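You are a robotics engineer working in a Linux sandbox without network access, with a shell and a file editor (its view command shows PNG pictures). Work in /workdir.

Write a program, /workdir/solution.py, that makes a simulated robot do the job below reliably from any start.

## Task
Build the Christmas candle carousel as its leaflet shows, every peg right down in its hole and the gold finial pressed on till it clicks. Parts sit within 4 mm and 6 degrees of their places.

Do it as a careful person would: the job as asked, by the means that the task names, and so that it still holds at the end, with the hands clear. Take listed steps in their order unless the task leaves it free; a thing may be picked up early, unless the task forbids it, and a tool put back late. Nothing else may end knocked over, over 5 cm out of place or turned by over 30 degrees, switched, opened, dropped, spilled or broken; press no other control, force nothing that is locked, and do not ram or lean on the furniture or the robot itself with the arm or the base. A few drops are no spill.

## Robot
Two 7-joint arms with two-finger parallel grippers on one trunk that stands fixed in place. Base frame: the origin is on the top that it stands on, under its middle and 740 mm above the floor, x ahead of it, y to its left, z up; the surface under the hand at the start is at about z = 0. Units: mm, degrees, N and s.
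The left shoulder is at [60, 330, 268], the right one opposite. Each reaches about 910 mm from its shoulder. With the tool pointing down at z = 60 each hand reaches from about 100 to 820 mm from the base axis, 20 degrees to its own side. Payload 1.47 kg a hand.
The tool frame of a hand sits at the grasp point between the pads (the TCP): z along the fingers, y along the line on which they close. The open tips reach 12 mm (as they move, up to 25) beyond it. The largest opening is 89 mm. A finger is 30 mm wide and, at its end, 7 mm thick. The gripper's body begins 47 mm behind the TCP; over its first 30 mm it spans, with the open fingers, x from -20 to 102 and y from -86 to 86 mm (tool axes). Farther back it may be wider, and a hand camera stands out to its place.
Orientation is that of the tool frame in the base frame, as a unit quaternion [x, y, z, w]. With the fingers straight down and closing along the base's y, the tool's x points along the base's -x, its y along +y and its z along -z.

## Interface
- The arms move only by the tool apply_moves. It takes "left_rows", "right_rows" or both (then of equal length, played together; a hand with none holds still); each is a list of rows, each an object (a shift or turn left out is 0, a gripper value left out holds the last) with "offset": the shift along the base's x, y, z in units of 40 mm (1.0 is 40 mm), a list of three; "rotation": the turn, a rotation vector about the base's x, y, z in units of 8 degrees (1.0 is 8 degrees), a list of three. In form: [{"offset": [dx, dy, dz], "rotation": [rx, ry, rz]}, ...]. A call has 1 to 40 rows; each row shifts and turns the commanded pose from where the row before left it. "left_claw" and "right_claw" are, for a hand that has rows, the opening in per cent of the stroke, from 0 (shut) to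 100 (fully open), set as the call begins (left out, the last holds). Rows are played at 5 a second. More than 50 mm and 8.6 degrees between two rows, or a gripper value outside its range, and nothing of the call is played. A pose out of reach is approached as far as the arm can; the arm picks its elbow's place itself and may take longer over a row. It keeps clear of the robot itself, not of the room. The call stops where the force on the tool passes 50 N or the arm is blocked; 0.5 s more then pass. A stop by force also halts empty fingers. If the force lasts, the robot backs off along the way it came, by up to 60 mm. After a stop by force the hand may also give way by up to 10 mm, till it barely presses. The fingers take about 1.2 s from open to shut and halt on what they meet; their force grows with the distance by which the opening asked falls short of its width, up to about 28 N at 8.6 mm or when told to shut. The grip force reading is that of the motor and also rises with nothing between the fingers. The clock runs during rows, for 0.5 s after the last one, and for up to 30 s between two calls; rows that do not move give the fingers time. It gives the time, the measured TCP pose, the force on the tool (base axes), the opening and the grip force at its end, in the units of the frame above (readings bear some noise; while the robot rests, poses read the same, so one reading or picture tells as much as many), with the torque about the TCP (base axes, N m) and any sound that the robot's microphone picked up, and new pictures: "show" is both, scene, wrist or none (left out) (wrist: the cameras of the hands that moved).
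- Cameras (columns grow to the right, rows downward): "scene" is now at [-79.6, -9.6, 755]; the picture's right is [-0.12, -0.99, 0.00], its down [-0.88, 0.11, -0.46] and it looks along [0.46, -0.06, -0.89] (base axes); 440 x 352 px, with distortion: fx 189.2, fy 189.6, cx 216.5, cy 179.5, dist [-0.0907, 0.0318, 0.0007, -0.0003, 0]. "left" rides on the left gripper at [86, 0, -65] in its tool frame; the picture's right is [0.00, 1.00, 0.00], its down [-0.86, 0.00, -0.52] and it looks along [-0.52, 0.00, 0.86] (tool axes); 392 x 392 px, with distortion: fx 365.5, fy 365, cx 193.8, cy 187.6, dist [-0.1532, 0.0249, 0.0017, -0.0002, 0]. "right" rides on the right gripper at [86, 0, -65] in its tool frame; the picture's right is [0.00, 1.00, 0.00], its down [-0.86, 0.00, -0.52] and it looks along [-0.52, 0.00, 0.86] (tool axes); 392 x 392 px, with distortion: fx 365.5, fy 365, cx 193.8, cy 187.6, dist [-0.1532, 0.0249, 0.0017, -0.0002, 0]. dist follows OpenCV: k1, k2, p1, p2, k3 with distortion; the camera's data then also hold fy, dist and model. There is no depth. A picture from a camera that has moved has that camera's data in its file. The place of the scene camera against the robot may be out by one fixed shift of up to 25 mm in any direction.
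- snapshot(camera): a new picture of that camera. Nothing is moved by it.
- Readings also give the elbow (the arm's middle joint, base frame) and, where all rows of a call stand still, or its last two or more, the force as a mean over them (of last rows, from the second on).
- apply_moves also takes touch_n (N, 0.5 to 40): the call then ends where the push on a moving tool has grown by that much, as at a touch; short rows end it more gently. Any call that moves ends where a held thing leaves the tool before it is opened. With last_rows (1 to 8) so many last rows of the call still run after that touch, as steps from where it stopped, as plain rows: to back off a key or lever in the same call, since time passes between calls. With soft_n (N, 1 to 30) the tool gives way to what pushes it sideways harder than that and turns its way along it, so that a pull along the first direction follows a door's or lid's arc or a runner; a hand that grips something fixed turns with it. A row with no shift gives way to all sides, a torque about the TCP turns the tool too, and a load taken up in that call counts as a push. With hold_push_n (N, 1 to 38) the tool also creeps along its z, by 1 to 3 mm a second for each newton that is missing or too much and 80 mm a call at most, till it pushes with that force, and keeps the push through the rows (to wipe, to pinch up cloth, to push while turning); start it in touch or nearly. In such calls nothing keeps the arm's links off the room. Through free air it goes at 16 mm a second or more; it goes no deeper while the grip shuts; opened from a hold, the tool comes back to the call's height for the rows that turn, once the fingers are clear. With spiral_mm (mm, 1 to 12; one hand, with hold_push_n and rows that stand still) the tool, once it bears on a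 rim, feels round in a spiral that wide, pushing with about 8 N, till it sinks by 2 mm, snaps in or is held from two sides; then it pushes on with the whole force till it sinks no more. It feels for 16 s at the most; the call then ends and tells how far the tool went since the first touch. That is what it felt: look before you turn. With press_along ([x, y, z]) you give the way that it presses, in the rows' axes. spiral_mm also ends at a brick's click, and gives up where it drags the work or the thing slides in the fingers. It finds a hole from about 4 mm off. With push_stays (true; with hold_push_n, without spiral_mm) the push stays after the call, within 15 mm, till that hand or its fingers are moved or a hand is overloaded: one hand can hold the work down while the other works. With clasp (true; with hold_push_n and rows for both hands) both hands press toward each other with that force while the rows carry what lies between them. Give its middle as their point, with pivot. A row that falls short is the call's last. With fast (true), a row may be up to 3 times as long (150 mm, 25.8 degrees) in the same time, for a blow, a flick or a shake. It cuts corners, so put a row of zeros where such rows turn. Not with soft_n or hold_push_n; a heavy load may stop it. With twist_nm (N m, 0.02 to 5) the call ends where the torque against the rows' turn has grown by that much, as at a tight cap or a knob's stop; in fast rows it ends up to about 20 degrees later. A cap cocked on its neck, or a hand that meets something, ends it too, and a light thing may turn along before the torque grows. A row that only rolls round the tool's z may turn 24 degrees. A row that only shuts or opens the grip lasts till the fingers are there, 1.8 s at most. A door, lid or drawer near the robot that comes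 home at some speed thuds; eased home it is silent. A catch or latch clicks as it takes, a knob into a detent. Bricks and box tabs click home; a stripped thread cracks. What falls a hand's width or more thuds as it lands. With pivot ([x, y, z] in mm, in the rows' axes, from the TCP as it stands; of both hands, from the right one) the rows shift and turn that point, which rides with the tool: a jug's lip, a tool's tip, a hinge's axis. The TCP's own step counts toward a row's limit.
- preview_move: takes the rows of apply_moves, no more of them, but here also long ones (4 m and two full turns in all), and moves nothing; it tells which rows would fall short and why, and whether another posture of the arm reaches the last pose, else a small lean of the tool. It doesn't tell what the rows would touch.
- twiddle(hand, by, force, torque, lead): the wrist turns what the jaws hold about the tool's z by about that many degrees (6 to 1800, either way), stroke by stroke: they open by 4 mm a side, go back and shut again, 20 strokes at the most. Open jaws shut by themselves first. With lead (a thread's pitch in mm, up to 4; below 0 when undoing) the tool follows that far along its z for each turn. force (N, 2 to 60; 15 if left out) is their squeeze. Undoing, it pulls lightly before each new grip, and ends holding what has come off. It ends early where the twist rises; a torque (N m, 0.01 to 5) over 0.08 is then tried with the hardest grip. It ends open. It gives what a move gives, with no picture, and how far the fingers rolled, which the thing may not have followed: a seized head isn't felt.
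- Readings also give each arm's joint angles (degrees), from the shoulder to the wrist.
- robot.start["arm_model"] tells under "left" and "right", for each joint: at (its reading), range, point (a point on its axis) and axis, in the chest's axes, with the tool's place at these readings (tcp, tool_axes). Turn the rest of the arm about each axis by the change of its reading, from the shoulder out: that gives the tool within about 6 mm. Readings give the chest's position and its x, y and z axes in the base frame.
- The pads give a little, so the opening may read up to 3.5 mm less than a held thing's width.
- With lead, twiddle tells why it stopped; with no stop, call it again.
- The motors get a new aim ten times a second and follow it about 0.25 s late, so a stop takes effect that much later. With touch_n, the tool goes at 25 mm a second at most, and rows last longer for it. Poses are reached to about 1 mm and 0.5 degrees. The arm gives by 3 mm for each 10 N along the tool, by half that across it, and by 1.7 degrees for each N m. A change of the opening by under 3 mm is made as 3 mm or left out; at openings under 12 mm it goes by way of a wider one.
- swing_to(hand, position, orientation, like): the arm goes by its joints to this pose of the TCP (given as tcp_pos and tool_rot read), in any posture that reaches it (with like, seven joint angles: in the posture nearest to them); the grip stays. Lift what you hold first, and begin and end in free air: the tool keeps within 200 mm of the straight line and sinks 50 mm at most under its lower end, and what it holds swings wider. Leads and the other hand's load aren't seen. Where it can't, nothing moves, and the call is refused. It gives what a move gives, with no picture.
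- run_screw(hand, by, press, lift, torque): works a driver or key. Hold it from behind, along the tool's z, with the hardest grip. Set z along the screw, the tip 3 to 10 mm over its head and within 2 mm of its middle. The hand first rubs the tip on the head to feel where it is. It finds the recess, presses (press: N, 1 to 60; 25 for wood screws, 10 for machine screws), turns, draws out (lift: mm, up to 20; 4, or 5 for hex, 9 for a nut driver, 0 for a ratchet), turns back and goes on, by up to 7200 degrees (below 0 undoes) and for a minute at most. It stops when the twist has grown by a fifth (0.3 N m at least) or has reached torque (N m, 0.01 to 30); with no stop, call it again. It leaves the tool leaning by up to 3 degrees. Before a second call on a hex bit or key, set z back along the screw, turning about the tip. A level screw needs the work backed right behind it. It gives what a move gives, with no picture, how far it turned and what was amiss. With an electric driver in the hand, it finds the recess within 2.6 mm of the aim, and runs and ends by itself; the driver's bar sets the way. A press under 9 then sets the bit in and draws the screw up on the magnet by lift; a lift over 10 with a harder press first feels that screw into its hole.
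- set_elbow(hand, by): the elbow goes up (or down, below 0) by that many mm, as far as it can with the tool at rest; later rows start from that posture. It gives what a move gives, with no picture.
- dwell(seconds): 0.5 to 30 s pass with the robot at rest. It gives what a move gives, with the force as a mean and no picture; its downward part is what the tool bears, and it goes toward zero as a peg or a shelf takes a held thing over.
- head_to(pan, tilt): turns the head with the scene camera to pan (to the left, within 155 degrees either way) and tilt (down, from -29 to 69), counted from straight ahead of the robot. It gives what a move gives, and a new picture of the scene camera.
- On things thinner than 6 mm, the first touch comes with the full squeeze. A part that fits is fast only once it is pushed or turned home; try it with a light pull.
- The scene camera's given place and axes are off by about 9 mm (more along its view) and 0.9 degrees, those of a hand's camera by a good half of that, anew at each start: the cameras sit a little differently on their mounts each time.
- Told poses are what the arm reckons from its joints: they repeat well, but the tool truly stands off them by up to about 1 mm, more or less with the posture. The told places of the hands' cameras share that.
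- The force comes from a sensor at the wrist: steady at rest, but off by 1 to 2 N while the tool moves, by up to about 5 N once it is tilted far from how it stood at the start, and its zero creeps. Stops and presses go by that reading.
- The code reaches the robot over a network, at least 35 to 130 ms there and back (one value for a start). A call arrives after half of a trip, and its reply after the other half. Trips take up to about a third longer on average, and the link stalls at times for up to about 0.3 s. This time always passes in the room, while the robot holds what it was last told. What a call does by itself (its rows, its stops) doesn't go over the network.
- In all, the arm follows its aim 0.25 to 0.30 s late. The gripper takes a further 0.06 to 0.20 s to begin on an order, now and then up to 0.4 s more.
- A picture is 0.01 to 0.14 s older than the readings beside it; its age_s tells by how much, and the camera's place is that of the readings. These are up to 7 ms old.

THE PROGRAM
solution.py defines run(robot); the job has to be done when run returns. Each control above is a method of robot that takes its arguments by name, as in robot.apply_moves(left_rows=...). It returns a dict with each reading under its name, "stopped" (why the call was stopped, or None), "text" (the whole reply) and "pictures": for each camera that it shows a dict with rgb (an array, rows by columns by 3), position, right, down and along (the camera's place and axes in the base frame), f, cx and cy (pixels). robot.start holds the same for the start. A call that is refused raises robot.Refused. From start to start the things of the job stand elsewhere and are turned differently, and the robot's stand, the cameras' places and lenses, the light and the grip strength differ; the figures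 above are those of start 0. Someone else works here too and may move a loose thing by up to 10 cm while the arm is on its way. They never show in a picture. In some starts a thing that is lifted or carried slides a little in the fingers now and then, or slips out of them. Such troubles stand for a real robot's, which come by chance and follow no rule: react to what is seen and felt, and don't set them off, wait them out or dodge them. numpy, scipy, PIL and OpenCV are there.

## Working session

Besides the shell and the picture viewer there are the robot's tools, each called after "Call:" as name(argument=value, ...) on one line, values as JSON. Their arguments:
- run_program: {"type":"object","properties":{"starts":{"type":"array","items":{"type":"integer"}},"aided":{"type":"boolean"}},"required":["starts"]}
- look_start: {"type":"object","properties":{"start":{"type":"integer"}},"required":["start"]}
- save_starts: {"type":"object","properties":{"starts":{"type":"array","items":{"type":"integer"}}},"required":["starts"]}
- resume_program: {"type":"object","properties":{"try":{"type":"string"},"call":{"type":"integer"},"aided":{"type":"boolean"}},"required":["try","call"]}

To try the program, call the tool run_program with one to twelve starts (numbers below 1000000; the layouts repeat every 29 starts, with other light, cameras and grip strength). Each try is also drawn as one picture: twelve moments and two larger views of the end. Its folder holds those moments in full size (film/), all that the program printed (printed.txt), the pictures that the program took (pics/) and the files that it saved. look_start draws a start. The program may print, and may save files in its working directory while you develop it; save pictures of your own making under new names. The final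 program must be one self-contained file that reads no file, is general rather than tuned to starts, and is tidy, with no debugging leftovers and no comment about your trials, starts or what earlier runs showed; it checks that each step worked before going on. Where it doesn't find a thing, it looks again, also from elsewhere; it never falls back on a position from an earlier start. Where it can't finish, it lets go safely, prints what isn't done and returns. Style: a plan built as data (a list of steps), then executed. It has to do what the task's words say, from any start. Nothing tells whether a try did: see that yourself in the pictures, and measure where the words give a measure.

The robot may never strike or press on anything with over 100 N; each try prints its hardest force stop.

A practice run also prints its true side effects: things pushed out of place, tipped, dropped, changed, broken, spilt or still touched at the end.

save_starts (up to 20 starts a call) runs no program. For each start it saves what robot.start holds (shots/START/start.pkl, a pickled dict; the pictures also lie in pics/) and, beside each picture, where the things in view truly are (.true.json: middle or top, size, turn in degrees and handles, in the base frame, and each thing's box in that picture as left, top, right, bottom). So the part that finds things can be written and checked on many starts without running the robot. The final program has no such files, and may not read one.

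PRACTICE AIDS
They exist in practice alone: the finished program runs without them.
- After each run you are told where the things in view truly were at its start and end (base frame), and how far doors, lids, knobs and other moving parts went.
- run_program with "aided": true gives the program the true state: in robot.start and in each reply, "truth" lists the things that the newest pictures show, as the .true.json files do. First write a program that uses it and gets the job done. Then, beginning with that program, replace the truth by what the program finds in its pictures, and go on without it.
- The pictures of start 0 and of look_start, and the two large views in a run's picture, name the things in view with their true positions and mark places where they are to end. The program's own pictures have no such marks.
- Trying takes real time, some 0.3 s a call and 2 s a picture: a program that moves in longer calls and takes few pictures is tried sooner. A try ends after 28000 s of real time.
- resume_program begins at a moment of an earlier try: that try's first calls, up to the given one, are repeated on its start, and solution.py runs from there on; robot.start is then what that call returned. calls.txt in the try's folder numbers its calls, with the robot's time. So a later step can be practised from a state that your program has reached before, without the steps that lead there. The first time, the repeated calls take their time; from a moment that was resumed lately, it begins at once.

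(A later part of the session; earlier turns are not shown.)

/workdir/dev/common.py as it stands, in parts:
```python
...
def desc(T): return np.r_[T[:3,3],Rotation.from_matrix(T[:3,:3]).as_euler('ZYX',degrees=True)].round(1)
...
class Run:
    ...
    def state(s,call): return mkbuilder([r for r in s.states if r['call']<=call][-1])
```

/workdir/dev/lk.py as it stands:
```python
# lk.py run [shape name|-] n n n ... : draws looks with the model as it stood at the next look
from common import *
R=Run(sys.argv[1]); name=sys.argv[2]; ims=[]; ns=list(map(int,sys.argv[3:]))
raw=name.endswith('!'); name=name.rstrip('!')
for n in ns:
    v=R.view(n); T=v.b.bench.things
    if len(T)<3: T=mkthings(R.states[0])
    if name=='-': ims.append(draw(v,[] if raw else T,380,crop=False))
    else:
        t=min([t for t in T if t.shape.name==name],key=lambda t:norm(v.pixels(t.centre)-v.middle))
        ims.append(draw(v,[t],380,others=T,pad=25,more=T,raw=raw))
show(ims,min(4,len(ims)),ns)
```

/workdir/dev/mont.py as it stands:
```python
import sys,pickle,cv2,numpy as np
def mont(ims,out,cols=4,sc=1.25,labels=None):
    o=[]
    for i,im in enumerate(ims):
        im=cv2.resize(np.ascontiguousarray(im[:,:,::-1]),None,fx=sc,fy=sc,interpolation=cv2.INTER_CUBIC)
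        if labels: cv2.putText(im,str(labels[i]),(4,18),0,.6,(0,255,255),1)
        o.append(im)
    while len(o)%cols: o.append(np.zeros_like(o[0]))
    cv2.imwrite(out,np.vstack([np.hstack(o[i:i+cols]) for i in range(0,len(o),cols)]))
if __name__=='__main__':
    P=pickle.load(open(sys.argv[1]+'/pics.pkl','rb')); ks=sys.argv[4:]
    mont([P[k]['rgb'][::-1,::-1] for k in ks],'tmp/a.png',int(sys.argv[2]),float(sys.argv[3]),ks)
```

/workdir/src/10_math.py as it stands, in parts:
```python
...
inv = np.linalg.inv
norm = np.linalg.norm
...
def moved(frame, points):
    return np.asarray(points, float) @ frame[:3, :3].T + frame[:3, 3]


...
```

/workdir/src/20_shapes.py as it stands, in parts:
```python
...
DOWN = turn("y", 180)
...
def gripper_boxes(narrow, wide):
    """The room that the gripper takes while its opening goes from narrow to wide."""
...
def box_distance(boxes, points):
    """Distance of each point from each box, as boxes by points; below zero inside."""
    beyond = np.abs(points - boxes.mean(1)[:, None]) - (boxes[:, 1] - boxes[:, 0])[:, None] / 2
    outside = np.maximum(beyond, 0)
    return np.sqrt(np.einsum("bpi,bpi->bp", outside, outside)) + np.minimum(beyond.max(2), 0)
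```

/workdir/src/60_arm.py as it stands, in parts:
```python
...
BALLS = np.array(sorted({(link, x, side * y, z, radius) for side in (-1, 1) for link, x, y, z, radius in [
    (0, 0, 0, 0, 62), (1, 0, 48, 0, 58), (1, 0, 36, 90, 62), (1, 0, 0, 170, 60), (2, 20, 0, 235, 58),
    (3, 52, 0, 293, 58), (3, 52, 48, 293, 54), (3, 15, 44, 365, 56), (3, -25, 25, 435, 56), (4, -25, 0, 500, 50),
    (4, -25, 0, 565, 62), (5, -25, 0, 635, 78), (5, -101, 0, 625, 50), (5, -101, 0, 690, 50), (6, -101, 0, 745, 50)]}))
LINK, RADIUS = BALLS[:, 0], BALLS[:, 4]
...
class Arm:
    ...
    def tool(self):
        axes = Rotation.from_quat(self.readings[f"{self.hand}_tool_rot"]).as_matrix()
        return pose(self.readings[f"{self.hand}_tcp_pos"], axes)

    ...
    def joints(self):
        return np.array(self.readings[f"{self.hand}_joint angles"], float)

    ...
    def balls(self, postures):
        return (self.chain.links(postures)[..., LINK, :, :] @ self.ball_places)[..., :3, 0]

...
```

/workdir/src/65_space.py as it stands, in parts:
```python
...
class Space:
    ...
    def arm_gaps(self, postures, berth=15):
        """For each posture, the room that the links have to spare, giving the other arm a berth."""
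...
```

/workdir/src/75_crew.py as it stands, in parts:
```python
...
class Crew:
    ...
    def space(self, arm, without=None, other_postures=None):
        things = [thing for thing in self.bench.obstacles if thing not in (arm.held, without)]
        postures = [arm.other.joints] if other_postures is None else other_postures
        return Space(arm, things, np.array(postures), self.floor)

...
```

```bash
cd /workdir && cat > dev/t6.py <<'E'
from common import *
R=Run('014_start4'); b=R.state(505); a=b.crew.arms[0]
print(a.joints, desc(a.tool), desc(a.tool@DOWN))
sp=b.crew.space(a)
print('armgap',sp.arm_gaps(a.joints[None]))
B=a.balls(a.joints)
bx=gripper_boxes(20,20)
D=box_distance(bx,moved(inv(a.tool),B))-RADIUS
for k in np.argsort(D.min(0))[:14]: print(BALLS[k],B[k],D[:,k].min().round(1),D[:,k].argmin())
col=b.bench.fixtures[1]
D=box_distance(bx,moved(inv(a.tool),col.cloud)); print('col',D.min(1))
print('balls vs col',[(int(l),round(float(norm(col.cloud-c,axis=1).min()-r))) for l,c,r in zip(LINK,B,RADIUS)])
w=LINK>=4; t=LINK<=1
print((norm(B[w,None]-B[None,t],axis=-1)-RADIUS[w,None]-RADIUS[t]).round())
E
cd dev && python3 t6.py; sed -n 190,229p ../src/20_shapes.py
```

```text
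[-109.5  -62.6   93.5  161.4 -149.9  -34.8 -113.5] [ 119.3  499.6   72.7  112.6  -46.8 -169.2] [119.3 499.6  72.7 -67.4  46.8 -10.8]
armgap [14.4]
[   6 -101    0  745   50] [180.95 418.43 165.29] -67.3 11
[   5 -101    0  690   50] [205.39 385.92 202.31] -12.3 11
[  5 -25   0 635  78] [281.61 407.58 252.53] 16.4 11
[  1   0 -48   0  58] [105.15 346.12 268.1 ] 29.6 11
[   5 -101    0  625   50] [234.37 347.56 246.05] 52.7 11
[ 0  0  0  0 62] [ 59.9 330.1 268.1] 58.5 11
[  4 -25   0 565  62] [279.79 345.04 284.14] 88.1 11
[ 1  0 48  0 58] [ 14.65 314.08 268.1 ] 103.2 11
[  1   0 -36  90  62] [120.5  266.79 309.52] 108.5 11
[ 1  0 36 90 62] [ 52.63 242.76 309.51] 145.1 11
[  4 -25   0 500  50] [278.35 287.13 313.61] 153.4 11
[  3 -25 -25 435  56] [279.28 217.91 321.  ] 193.6 11
[  1   0   0 170  60] [110.27 187.82 346.33] 195.6 11
[  3 -25  25 435  56] [274.5  240.58 365.31] 207.9 11
col [116.79 121.38  96.69  88.41 105.67 124.54 136.11  64.06  54.28  36.    39.    35.48 110.46  95.26]
balls vs col [(0, -33), (1, -30), (1, 14), (1, 82), (1, 14), (1, -29), (2, 146), (3, 150), (3, 160), (3, 164), (3, 182), (3, 205), (3, 206), (3, 223), (4, 131), (4, 107), (5, 69), (5, 49), (5, 100), (6, 43)]
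[[115.  81.  47.  88. 118. 161.]
 [ 97.  55.  55. 117. 126. 147.]
 [ 65.  23.  41. 116. 107. 115.]
 [ 57.  18.  69. 153. 123. 106.]
 [ 95.  52.  81. 156. 148. 147.]
 [ 70.  39. 106. 192. 149. 114.]]
     Solid("wood", box(-6.2, 31.5, -6, 6, 0, 13.2)), Solid("wood", box(-4, 4, -4, 4, -17.5, 0))], step=3)
STAND = block("stand", rounded(oblong(-151, 151, -46, 46), 4), 20, [circle(5, (x, -26)) for x in (-125, -75, -25)])
RACK = block("vane rack", rounded(oblong(-32, 32, -151, 151), 4), 25.6, [SQUARE + hole for hole in RACK_HOLES])
LEAFLET = Shape(
    "leaflet", 360,
    [Solid("paper", np.array([(x, y, z) for x, z in ((0, 0), (106, 290), (180, 0)) for y in (-210.0, 210.0)]))], step=10)
POST = Shape(
    "post", 360,
    [Solid("black", lathe((0, 50), (85, 50))), Solid("black", box(-130, 72, -32, 32, 80, 100)),
     Solid("black", np.vstack([prism(circle(26, (-10, 0)), 95), prism(circle(26, (-160, 0)), 720)])),
     Solid("black", box(-200, -50, -70, 70, 700, 860))], step=12)
COLUMN = Shape("column", 0, [Solid("white", lathe((0, 57), (240, 57))), Solid("white", lathe((0, 70), (18, 70)))], step=10)
BEYOND = Shape("what lies beyond the mat", 360, [Solid("black", box(0, 150, -900, 900, 0, 300))], step=25)

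STORED = {PILLAR: (STAND, [shift(x, 26, 7.2) for x in (-105, -35, 35)]),
          CANDLE: (STAND, [shift(x, -26, 6) for x in (25, 75, 125)]),
          SPINDLE: (STAND, [shift(105, 26, 6)]),
          VANE: (RACK, [shift(*hole, 26) for hole in RACK_HOLES])}


# ---------------------------------------------------------------- the gripper, in its tool frame

STROKE = 89.0
DOWN = turn("y", 180)
CAMERA = shift(86.5, 0, -64.5) @ turn("y", -31.1) @ turn("z", 90)


def fingertip(opening):
    """How far the tips reach beyond the TCP; the fingers ride on swinging links."""
    return np.sqrt(55 ** 2 - (opening / 2 - 10) ** 2) - 30


def finger_boxes(opening):
    """Pad and backing of both fingers, each as its lowest and highest corner."""
    half, tip = opening / 2, fingertip(opening)
    one = np.array([[(-16, half, tip - 40), (16, half + 6.5, tip)],
                    [(-10, half + 6.5, tip - 54), (10, half + 14, tip - 8)]])
    return np.vstack([one, np.sort(one * (1, -1, 1), axis=1)])
```

View /workdir/runs/014_start4/film.png

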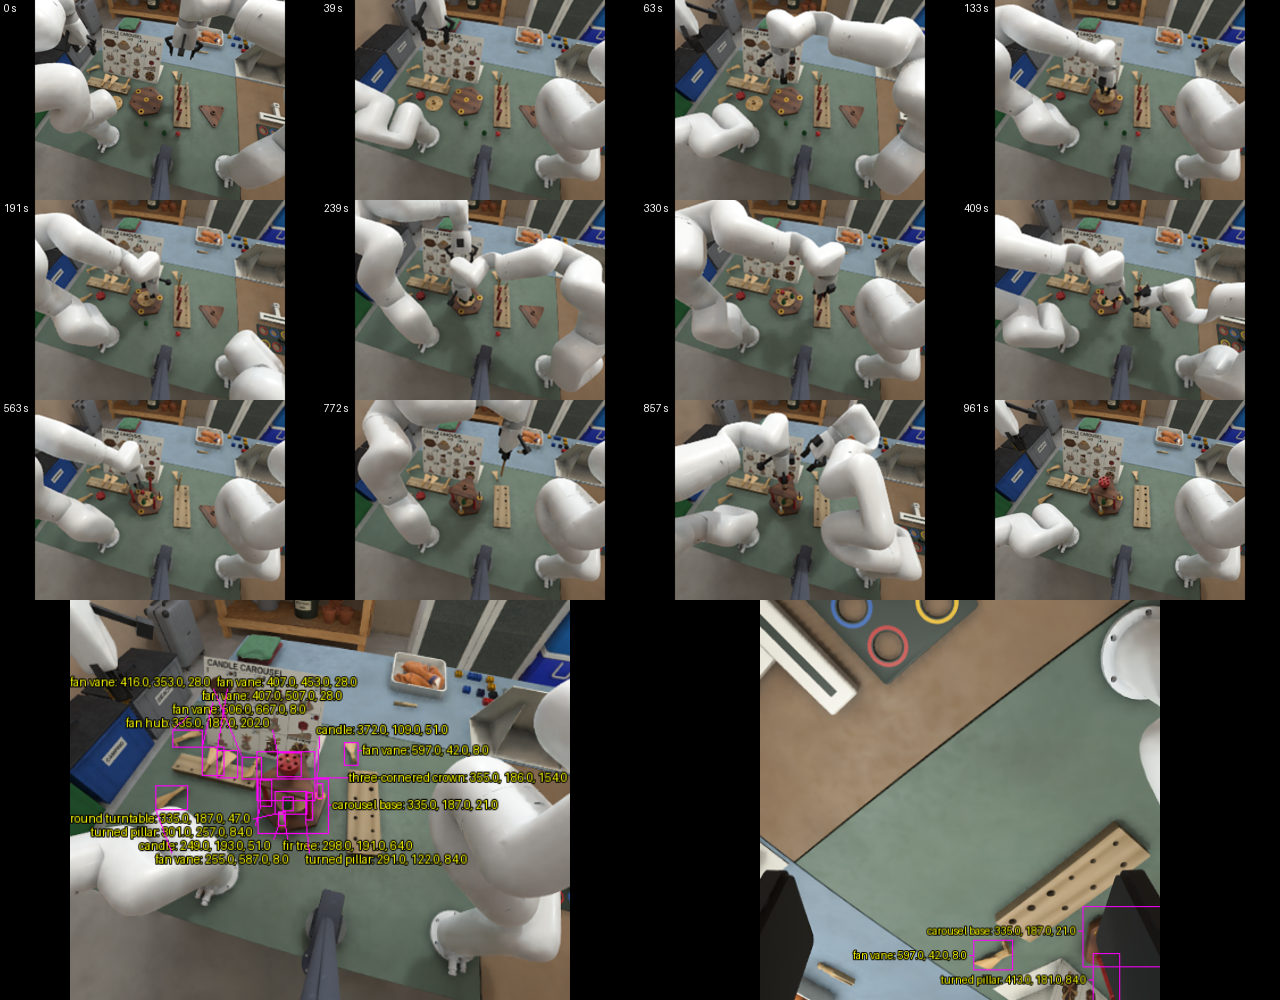

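```bash
cd /workdir && awk '/advance finial/{f=1} f' runs/014_start0/log.txt | grep -v "   \. " | cut -c1-260 | head -30; echo; awk '/advance crown/{f=1} f' runs/014_start1/log.txt | cut -c1-220 | head -75
```

```text
[643 1224s] === advance finial real 1373 cpu 197
[648 1237s]   look 135 left next_part/inspect/close_view/view_from
[650 1243s]   look 136 left next_part/inspect/close_view/view_from
[650 1243s]     refit finial [135, 136] 0.53 d [-4.9  4.3  2.6 -0.2 -5.7 -0.4] -> [526.1 391.3   9.9 -81.5  81.8 101. ]
[650 1243s] choose finial [526.1 391.3   9.9 -81.5  81.8 101. ] direct 1.0 s -> ('left', 'cost', 11.3, 'grasp', [-22.4, 0.0, 32.3, 180.0, 35.0, 180.0], 'take', [-170.7, 55.7, 14.3], 'leave', [314.7, -99.7, 247.6, -105.8, -35.1, 0.3], 'goal', [-105.6, -0.1, 0.2
[654 1253s]   look 137 left take/last_look
[654 1253s]     refit finial [137] 0.77 d [ 1.9 -1.2 -4.7  0.4 10.4  0.7] -> [ 528.   390.1    5.2 -139.5   78.1   41.6]
[654 1253s] TROUBLE Trouble('it has shifted') at ['carry_out', 'advance', 'take', 'last_look']
[654 1253s] === advance finial real 1395 cpu 201
[657 1259s]   look 138 left next_part/inspect/close_view/view_from
[659 1264s]   look 139 left next_part/inspect/close_view/view_from
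[659 1264s]     refit finial [138, 139] 0.56 d [-3.3  2.1 -3.9  0.  -1.4  0.4] -> [ 524.7  392.1    1.3 -134.5   79.1   46.2]
[659 1264s] choose finial [ 524.7  392.1    1.3 -134.5   79.1   46.2] direct 0.0 s -> None
[659 1264s] choose finial [ 524.7  392.1    1.3 -134.5   79.1   46.2] turning 0.1 s -> None
[659 1264s] TROUBLE Trouble('no hand can take it anywhere') at ['carry_out', 'advance']
[659 1264s] === advance finial real 1406 cpu 204
[659 1264s] choose finial [ 524.7  392.1    1.3 -134.5   79.1   46.2] direct 0.0 s -> None
[659 1264s] choose finial [ 524.7  392.1    1.3 -134.5   79.1   46.2] turning 0.1 s -> None
[659 1264s] TROUBLE Trouble('no hand can take it anywhere') at ['carry_out', 'advance']
[659 1264s] === advance finial real 1406 cpu 204
[659 1264s] choose finial [ 524.7  392.1    1.3 -134.5   79.1   46.2] direct 0.0 s -> None
[659 1264s] choose finial [ 524.7  392.1    1.3 -134.5   79.1   46.2] turning 0.1 s -> None
[659 1264s] TROUBLE Trouble('no hand can take it anywhere') at ['carry_out', 'advance']
[659 1264s] === advance finial real 1406 cpu 204
[659 1264s] choose finial [ 524.7  392.1    1.3 -134.5   79.1   46.2] direct 0.0 s -> None
[659 1264s] choose finial [ 524.7  392.1    1.3 -134.5   79.1   46.2] turning 0.1 s -> None
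[659 1264s] TROUBLE Trouble('no hand can take it anywhere') at ['carry_out', 'advance']
[659 1264s] === advance finial real 1406 cpu 204
[659 1264s] choose finial [ 524.7  392.1    1.3 -134.5   79.1   46.2] direct 0.0 s -> None
[659 1264s] choose finial [ 524.7  392.1    1.3 -134.5   79.1   46.2] turning 0.1 s -> None

[393 723s] === advance crown real 858 cpu 118
[393 723s] choose crown [ 341.6 -262.5   -0.7   58.6   -0.3    0.5] direct 2.2 s -> ('right', 'cost', 1.7, 'grasp', [0.0, -0.0, 37.3, -15.0, 0.0, 180.0], 'take', [-136.4, 0.1, -0.5], 'leave', [312.2, 172.5, 178.2, -167.9
[394 729s]    . take/park/travel/swing l [259.9 489.8 439.8] F [-0.4  0.2  0. ] w 23.7  
[395 731s]    . take/open/set_opening r [357.7  91.4 141.5] F [ 0.5 -0.1 -0.9] w 48.0 {'right_claw': 53.93258426966292} 
[396 732s]    . take/go/travel/glide r [358.3  90.7 181.9] F [ 0.7  0.2 -1.3] w 48.0  
[397 735s]    . take/go/travel/swing r [ 340.9 -263.8  192.4] F [ 0.6  0.3 -0.7] w 48.0  
[398 736s]    . take/go/travel/glide r [ 342.7 -263.3  101.2] F [ 0.5  0.1 -0.7] w 48.0  
[399 737s]    . take/last_look/look r [ 342.5 -263.3  101.3] F [ 0.7  0.1 -0.8] w 48.0 {'show': 'wrist'} 
[399 737s]   look 83 right take/last_look
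[399 737s]     refit crown [83] 0.81 d [-0.1 -0.1  0.1 -0.3 -0.4  0. ] -> [ 341.5 -262.6   -0.5   58.6   -0.2    0. ]
[400 738s]    . take/glide r [ 341.1 -262.6   91.2] F [ 0.5  0.1 -0.7] w 48.0  
[401 740s]    . take/glide r [ 340.9 -262.7   49.2] F [ 0.5 -0.1 -0.8] w 48.0 {'touch_n': 4} 
[402 742s]    . take/glide r [ 341.1 -263.    36. ] F [ 0.9 -0.1 -1.2] w 48.0 {'touch_n': 3} 
[403 744s]    . take/set_opening r [ 341.7 -262.6   36.2] F [ 0.4  0.2 -1. ] w 30.1 {'right_claw': 0.0} 
[404 745s]    . take/glide r [ 341.8 -262.5   56.7] F [ 0.5  0.1 -1.7] w 30.1  
[405 746s]    . take/glide r [ 340.8 -262.5   86.5] F [ 0.6  0.4 -1.7] w 30.1  
[406 748s]    . insert/open/set_opening l [259.9 489.9 439.8] F [-0.2  0.2 -0.2] w 88.3 {'left_claw': 100.0} 
[407 750s]    . insert/go/travel/glide r [ 340.3 -262.7  176.5] F [ 0.9 -0.8 -1.5] w 30.1  
[408 752s]    . insert/go/travel/swing r [312.2 172.2 267.5] F [ 0.5  0.1 -1.9] w 30.1  
[409 753s]    . insert/go/travel/glide r [312.1 172.  227.3] F [ 0.7  0.1 -1.7] w 30.1  
[410 754s]    . insert/look r [312.3 171.9 227.9] F [ 0.2  0.4 -2. ] w 30.1 {'show': 'wrist'} 
[410 754s]   look 84 right insert
[410 754s]     refit base [84] 0.86 d [ 0.2  0.   0.   0.  -0.  -0.1] -> [312.3 172.9  -0.2  27.1  -0.    0.1]
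[410 754s]     refit pillar [84] False d [ 0.  0.  0. -0.  0.  0.] -> [390.5 168.9  12.5  27.1  -0.1  -0. ]
[410 754s]     refit pillar [84] False d [0. 0. 0. 0. 0. 0.] -> [269.6 106.9  12.5  27.1   0.1   0. ]
[410 754s]     refit pillar [84] 0.78 d [-0.6  0.2  0.1 -0.6 -0.4  0. ] -> [276.9 242.5  12.1  27.1  -0.1  -0.5]
[410 754s]   measure crown [84] True 0.72 dgrip [ 0.2 -0.3 -0.2 -0.  -0.   0.4]
[411 756s]    . insert/glide r [312.2 172.2 204.5] F [ 0.7  0.2 -1.7] w 30.1 {'touch_n': 4} 
[411 756s]     at [ 0.1  0.1 26.4  0.1 -0.2  0.2]  {'touch_n': 4}
[412 757s]    . insert/look r [312.3 172.2 204.9] F [ 0.8  0.2 -1.7] w 30.1 {'show': 'wrist'} 
[412 757s]   look 85 right insert
[413 764s]    . insert/close_view/view_from/travel/glide l [260.5 488.5 479.9] F [-0.5  0.2 -0.3] w 88.3  
[414 769s]    . insert/close_view/view_from/travel/swing l [129.8 275.2 462.7] F [ 0.5  0.2 -0.5] w 88.3  
[415 771s]    . insert/close_view/view_from/travel/glide l [218.1 205.7 274.5] F [ 0.3  0.3 -0.8] w 88.3  
[416 772s]    . insert/close_view/view_from/look l [218.1 205.5 274.7] F [ 0.5  0.2 -0.5] w 88.3 {'show': 'wrist'} 
[416 772s]   look 86 left insert/close_view/view_from
[416 772s]     refit base [85, 86] 0.84 d [-0.3  0.2 -0.2  0.   0.  -0. ] -> [312.  173.1  -0.4  27.   -0.    0.2]
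[416 772s]     refit pillar [85, 86] 0.83 d [-0.1  0.1 -0.  -0.  -0.1 -0. ] -> [390.1 169.2  12.3  27.   -0.2  -0.1]
[416 772s]     refit pillar [85, 86] 0.88 d [ 0.1  0.2 -0.   0.1 -0.2 -0. ] -> [269.4 107.4  12.3  27.   -0.1   0. ]
[416 772s]     refit pillar [85, 86] 0.87 d [ 0.4 -0.1 -0.   0.5  0.3  0. ] -> [277.1 242.6  12.   27.   -0.    0.1]
[416 772s]   measure crown [85, 86] True 0.78 dgrip [-0.4  0.1  0.2  0.1 -0.1  0.2]
[417 774s]    . insert/glide r [312.5 172.4 196.9] F [ 0.5  0.4 -1.7] w 30.1  
[417 774s]     at [-0.2 -0.2 18.8 -0.   0.4 -0.4]  {}
[418 775s]    . insert/settle r [312.1 172.3 195. ] F [ 0.3  0.1 -1.3] w 30.1  
[419 776s]    . insert/settle r [312.2 172.6 195.5] F [ 0.8  0.3 -1.7] w 30.1  
[419 776s]     at [-0.   0.1 17.4  0.1 -0.3  0.3]  {}
[420 778s]    . insert/glide r [312.5 172.8 188.6] F [ 0.9  0.4 -1.7] w 30.1 {'touch_n': 2.5} STOP row 8 (right hand): the force on the tool changed by as much as was asked; the 
[420 778s]     at [-0.   0.3 10.5  0.   0.2 -0.2] touch {'touch_n': 2.5}
[421 780s]    . insert/glide r [312.4 172.9 178.3] F [ 1.7  0.2 -0.9] w 30.1 {'touch_n': 3} STOP row 7 (right hand): the force on the tool changed by as much as was asked; the 
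[421 780s]     at [ 0.1  0.5  0.2  0.3 -0.2  0.2] touch {'touch_n': 3}
[422 782s]    . insert/let_go/set_opening r [312.4 173.1 178.4] F [ 0.8  0.5 -0.8] w 40.0 {'right_claw': 45.056179775280896} 
[423 784s]    . insert/glide r [312.5 172.2 244. ] F [ 0.6  0.3 -0.9] w 40.0  
[424 785s]    . insert/look r [312.3 172.2 243.3] F [ 0.7  0.3 -0.8] w 40.0 {'show': 'wrist'} 
[424 785s]   look 87 right insert
[425 786s]    . insert/look l [218.1 205.5 274.7] F [ 0.5  0.3 -0.6] w 88.3 {'show': 'wrist'} 
[425 786s]   look 88 left insert
[425 786s]     refit base [87, 88] 0.68 d [ 3.8 -1.  -0.   0.  -0.  -2.9] -> [315.8 172.1  -0.4  24.2  -0.    0.2]
[425 786s]     refit pillar [87, 88] False d [ 0.  0.  0. -0.  0.  0.] -> [393.6 164.2  12.2  24.2  -0.2  -0. ]
[425 786s]     refit pillar [87, 88] 0.79 d [ 0.6 -0.4  0.1 -3.1  2.9 -0. ] -> [270.5 108.1  12.3  24.1   3.8  -1.6]
[425 786s]     refit pillar [87, 88] 0.54 d [ 0.3  0.1  0.4 -0.7  0.7  0. ] -> [284.7 243.3  12.4  24.2   0.9  -0.2]
[425 786s]     refit crown [87, 88] 0.41 d [ 1.5  2.7 -8.1 -0.2 18.9  1.3] -> [317.4 174.3 132.7  26.7  17.2   8.2]
[425 786s] TROUBLE Trouble("it doesn't sit right") at ['carry_out', 'advance', 'insert', 'check_seated']
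[425 786s] === advance crown real 930 cpu 129
[425 786s] TROUBLE Trouble('the left arm found no free way') at ['carry_out', 'advance', 'next_part', 'inspect', 'park', 'travel']
[425 786s] === advance crown real 930 cpu 130
[425 786s] TROUBLE Trouble('the left arm found no free way') at ['carry_out', 'advance', 'next_part', 'inspect', 'park', 'travel']
[425 786s] === advance crown real 931 cpu 130
[425 786s] TROUBLE Trouble('the left arm found no free way') at ['carry_out', 'advance', 'next_part', 'inspect', 'park', 'travel']
[425 786s] === advance crown real 932 cpu 131
[425 786s] TROUBLE Trouble('the left arm found no free way') at ['carry_out', 'advance', 'next_part', 'inspect', 'park', 'travel']
[425 786s] === advance crown real 933 cpu 132
[425 786s] TROUBLE Trouble('the left arm found no free way') at ['carry_out', 'advance', 'next_part', 'inspect', 'park', 'travel']
[425 786s] === advance crown real 934 cpu 132
[425 786s] TROUBLE Trouble('the left arm found no free way') at ['carry_out', 'advance', 'next_part', 'inspect', 'park', 'travel']
[425 786s] === advance crown real 935 cpu 133
```

```bash
cd /workdir/dev && python3 lk.py 014_start1 -! 82 84 85 86 87 88; awk '/advance candle/{f=1} f' ../runs/014_start1/log.txt | grep -E "SEATED|choose|TROUBLE|refit candle|refit base" | cut -c1-240 | tail -22
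```

```text
[393 723s]     refit base [81, 82] 0.68 d [ 0.2 -0.5 -0.  -0.1  0.  -0. ] -> [312.1 172.8  -0.3  27.1  -0.    0.1]
[393 723s]     refit candle [81, 82] 0.89 d [-0.5 -1.5 -0.7 -1.1  0.3  0. ] -> [358.3 243.5  10.4  -2.9   0.3  -1. ]
[393 723s] SEATED candle [-0.4 -1.5 -0.7 -1.1  0.2  0. ] 0.89
[393 723s] choose crown [ 341.6 -262.5   -0.7   58.6   -0.3    0.5] direct 2.2 s -> ('right', 'cost', 1.7, 'grasp', [0.0, -0.0, 37.3, -15.0, 0.0, 180.0], 'take', [-136.4, 0.1, -0.5], 'leave', [312.2, 172.5, 178.2, -167.9, -0.0, -0.1], 'goal
[410 754s]     refit base [84] 0.86 d [ 0.2  0.   0.   0.  -0.  -0.1] -> [312.3 172.9  -0.2  27.1  -0.    0.1]
[416 772s]     refit base [85, 86] 0.84 d [-0.3  0.2 -0.2  0.   0.  -0. ] -> [312.  173.1  -0.4  27.   -0.    0.2]
[425 786s]     refit base [87, 88] 0.68 d [ 3.8 -1.  -0.   0.  -0.  -2.9] -> [315.8 172.1  -0.4  24.2  -0.    0.2]
[425 786s] TROUBLE Trouble("it doesn't sit right") at ['carry_out', 'advance', 'insert', 'check_seated']
[425 786s] TROUBLE Trouble('the left arm found no free way') at ['carry_out', 'advance', 'next_part', 'inspect', 'park', 'travel']
[425 786s] TROUBLE Trouble('the left arm found no free way') at ['carry_out', 'advance', 'next_part', 'inspect', 'park', 'travel']
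[425 786s] TROUBLE Trouble('the left arm found no free way') at ['carry_out', 'advance', 'next_part', 'inspect', 'park', 'travel']
[425 786s] TROUBLE Trouble('the left arm found no free way') at ['carry_out', 'advance', 'next_part', 'inspect', 'park', 'travel']
[425 786s] TROUBLE Trouble('the left arm found no free way') at ['carry_out', 'advance', 'next_part', 'inspect', 'park', 'travel']
[425 786s] TROUBLE Trouble('the left arm found no free way') at ['carry_out', 'advance', 'next_part', 'inspect', 'park', 'travel']
[425 786s] TROUBLE Trouble('the left arm found no free way') at ['carry_out', 'advance', 'next_part', 'inspect', 'park', 'travel']
[425 786s] TROUBLE Trouble('the left arm found no free way') at ['carry_out', 'advance', 'next_part', 'inspect', 'park', 'travel']
[425 786s] TROUBLE Trouble('the left arm found no free way') at ['carry_out', 'advance', 'next_part', 'inspect', 'park', 'travel']
[425 786s] TROUBLE Trouble('the left arm found no free way') at ['carry_out', 'advance', 'next_part', 'inspect', 'park', 'travel']
[425 786s] TROUBLE Trouble('the left arm found no free way') at ['carry_out', 'advance', 'next_part', 'inspect', 'park', 'travel']
[425 786s] TROUBLE Trouble('the left arm found no free way') at ['carry_out', 'advance', 'next_part', 'inspect', 'park', 'travel']
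[425 786s] TROUBLE Trouble('the left arm found no free way') at ['carry_out', 'advance', 'next_part', 'inspect', 'park', 'travel']
[425 786s] TROUBLE Trouble('the left arm found no free way') at ['carry_out', 'advance', 'next_part', 'inspect', 'park', 'travel']
```

View /workdir/tmp/a.png

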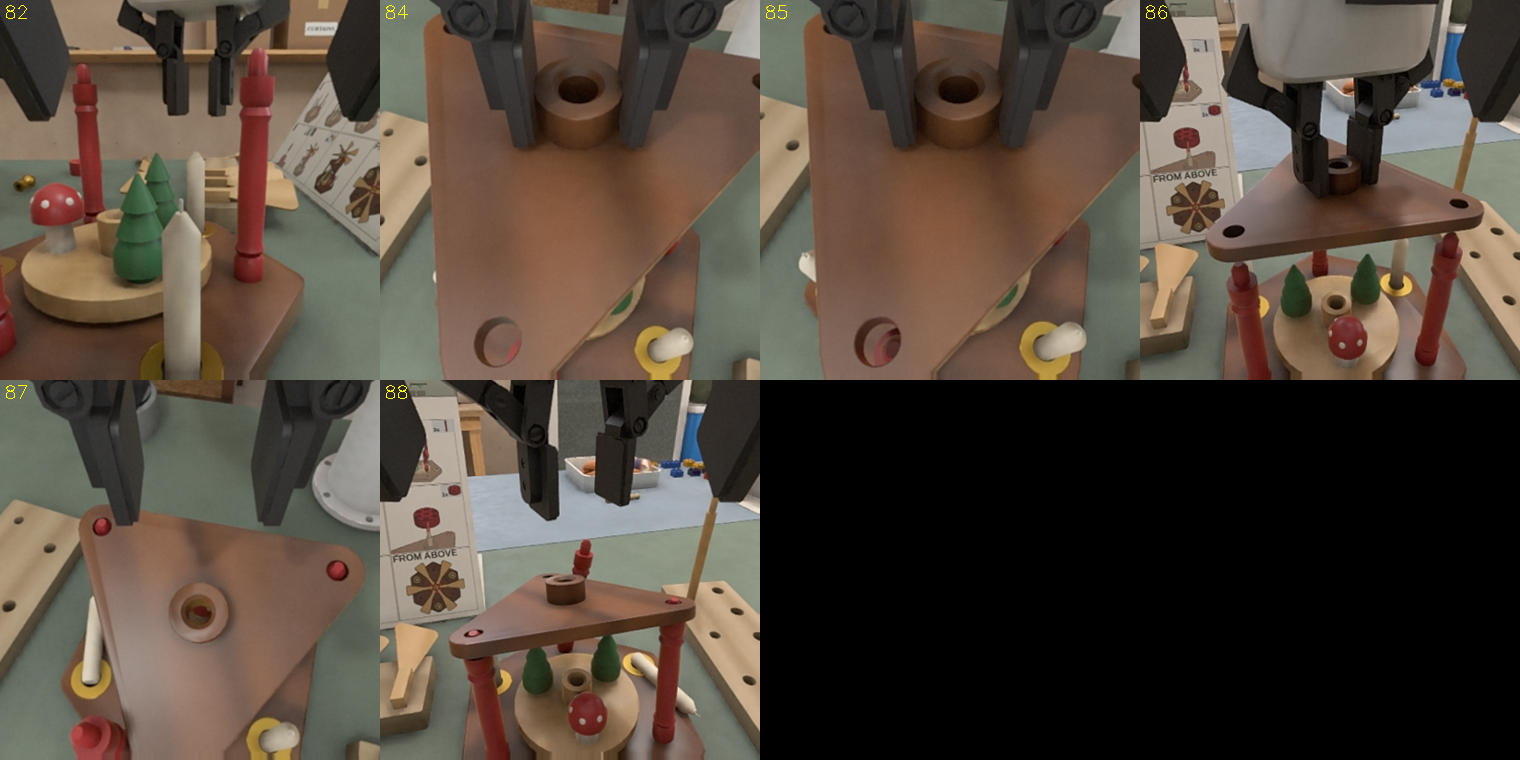

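```bash
cd /workdir && sed -n 415,426p runs/014_start1/calls.txt; head -3 runs/014_start1/calls.txt; sed -n 1,189p src/20_shapes.py | grep -n -A7 "^CROWN\|^PILLAR \|^HUB\|^VANE\|^FINIAL\|^BASE"
```

```text
415 775.9 s apply_moves
416 778.1 s apply_moves
417 780.4 s apply_moves
418 781.5 s apply_moves
419 784.3 s apply_moves
420 785.2 s apply_moves
421 786.2 s apply_moves
1 1.0 s apply_moves
2 2.1 s apply_moves
3 5.7 s swing_to
129:VANE_HOLES = [turn("z", 60 * k) @ shift(21, 0, 24) for k in range(6)]
130-RACK_HOLES = [(-23, 54 * k - 135) for k in range(6)]
131-SQUARE = oblong(-4.5, 4.5, -4.5, 4.5)
132-HEXAGON = rounded([polar(98.6, 30 + 60 * k) for k in range(6)], 12.4)
133-TRIANGLE = rounded(PILLAR_HOLES, 14.7)
134-BLADE = np.vstack([[(31.5, 7.2), (31.5, -7.2)], rounded([(92, -15.4), (92, 15.4)], 8)])
135-PEG = Solid("wood", lathe((0, 3), (2, 3.7), (10, 3.7)))
136-
--
143:BASE = Shape(
144-    "base", 120,
145-    [Solid("walnut", prism(HEXAGON, 0, 26)),
146-     Solid("gold", lathe((26, 16), (30, 16))), Solid("gold", lathe((30, 4.5), (38.5, 4.5), (41, 2.5)))],
147-    [Mark(HEXAGON, 26, hole=False)] + [Mark(circle(5.7, hole), 26) for hole in PILLAR_HOLES]
148-    + [Mark(circle(7.9, cup), 26.6) for cup in CANDLE_CUPS]
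149-    + [Mark(circle(16.5, cup, 36), 26.6, hole=False) for cup in CANDLE_CUPS], step=6)
150-TURNTABLE = Shape(
--
163:PILLAR = Shape(
164-    "pillar", 0,
165-    [Solid("red", lathe((32, 7.7), (108, 7.7))),
166-     Solid("red", lathe((12.8, 8.7), (26.6, 8.7), (30, 6.5))), Solid("red", lathe((30, 6.5), (32, 8.8), (38, 7.5))),
167-     Solid("red", lathe((111, 6.5), (115.4, 8.7), (128.5, 8.7))), Solid("red", lathe((103, 7.5), (108.7, 8.8), (111, 6.5))),
168-     Solid("red", lathe((0, 2.1), (4.6, 4.5), (12.8, 4.5))), Solid("red", lathe((128.5, 4.8), (138, 4.8), (143, 1.9)))])
169-CANDLE = Shape("candle", 0, [Solid("white", lathe((0, 5), (2.5, 7), (72, 7), (80, 1.9)))])
170:CROWN = Shape(
171-    "crown", 120,
172-    [Solid("walnut", prism(TRIANGLE, 0, 9.8)), Solid("walnut", lathe((9.8, 14.8), (26, 14.8)))],
173-    [Mark(TRIANGLE, 9.8, hole=False), Mark(circle(14.8), 26, hole=False), Mark(circle(8.7), 26)]
174-    + [Mark(circle(5.8, hole), 9.8) for hole in PILLAR_HOLES]
175-    + [Mark(circle(6.5, hole), 0, facing=-1) for hole in PILLAR_HOLES + [(0, 0)]], step=5)
176-SPINDLE = Shape(
177-    "spindle", 0,
--
179:HUB = Shape(
180-    "hub", 60, [Solid("red", lathe((0, 28.9), (24, 28.9), corners=36))],
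181-    [Mark(circle(28.9, corners=36), 24, hole=False), Mark(circle(4.6), 24), Mark(circle(5.5), 0, facing=-1)]
182-    + [Mark(moved(hole, prism(SQUARE, 0))[:, :2], 24) for hole in VANE_HOLES])
183:FINIAL = Shape(
184-    "finial", 0,
185-    [Solid("gold", lathe((16, 4.1), (19, 8.4), (22.5, 10.1), (26, 10.4), (30, 9.2), (33.5, 6.5), (37.5, 2.1))),
186-     Solid("gold", lathe((0, 8.2), (11, 8.2), (16, 4.1))), Solid("gold", lathe((37.5, 2.1), (46.6, 0.7)))], step=3)
187:VANE = Shape(
188-    "vane", 360,
189-    [Solid("wood", moved(shift(z=9.3) @ turn("x", 28), prism(BLADE, -1.1, 1.1))),
```

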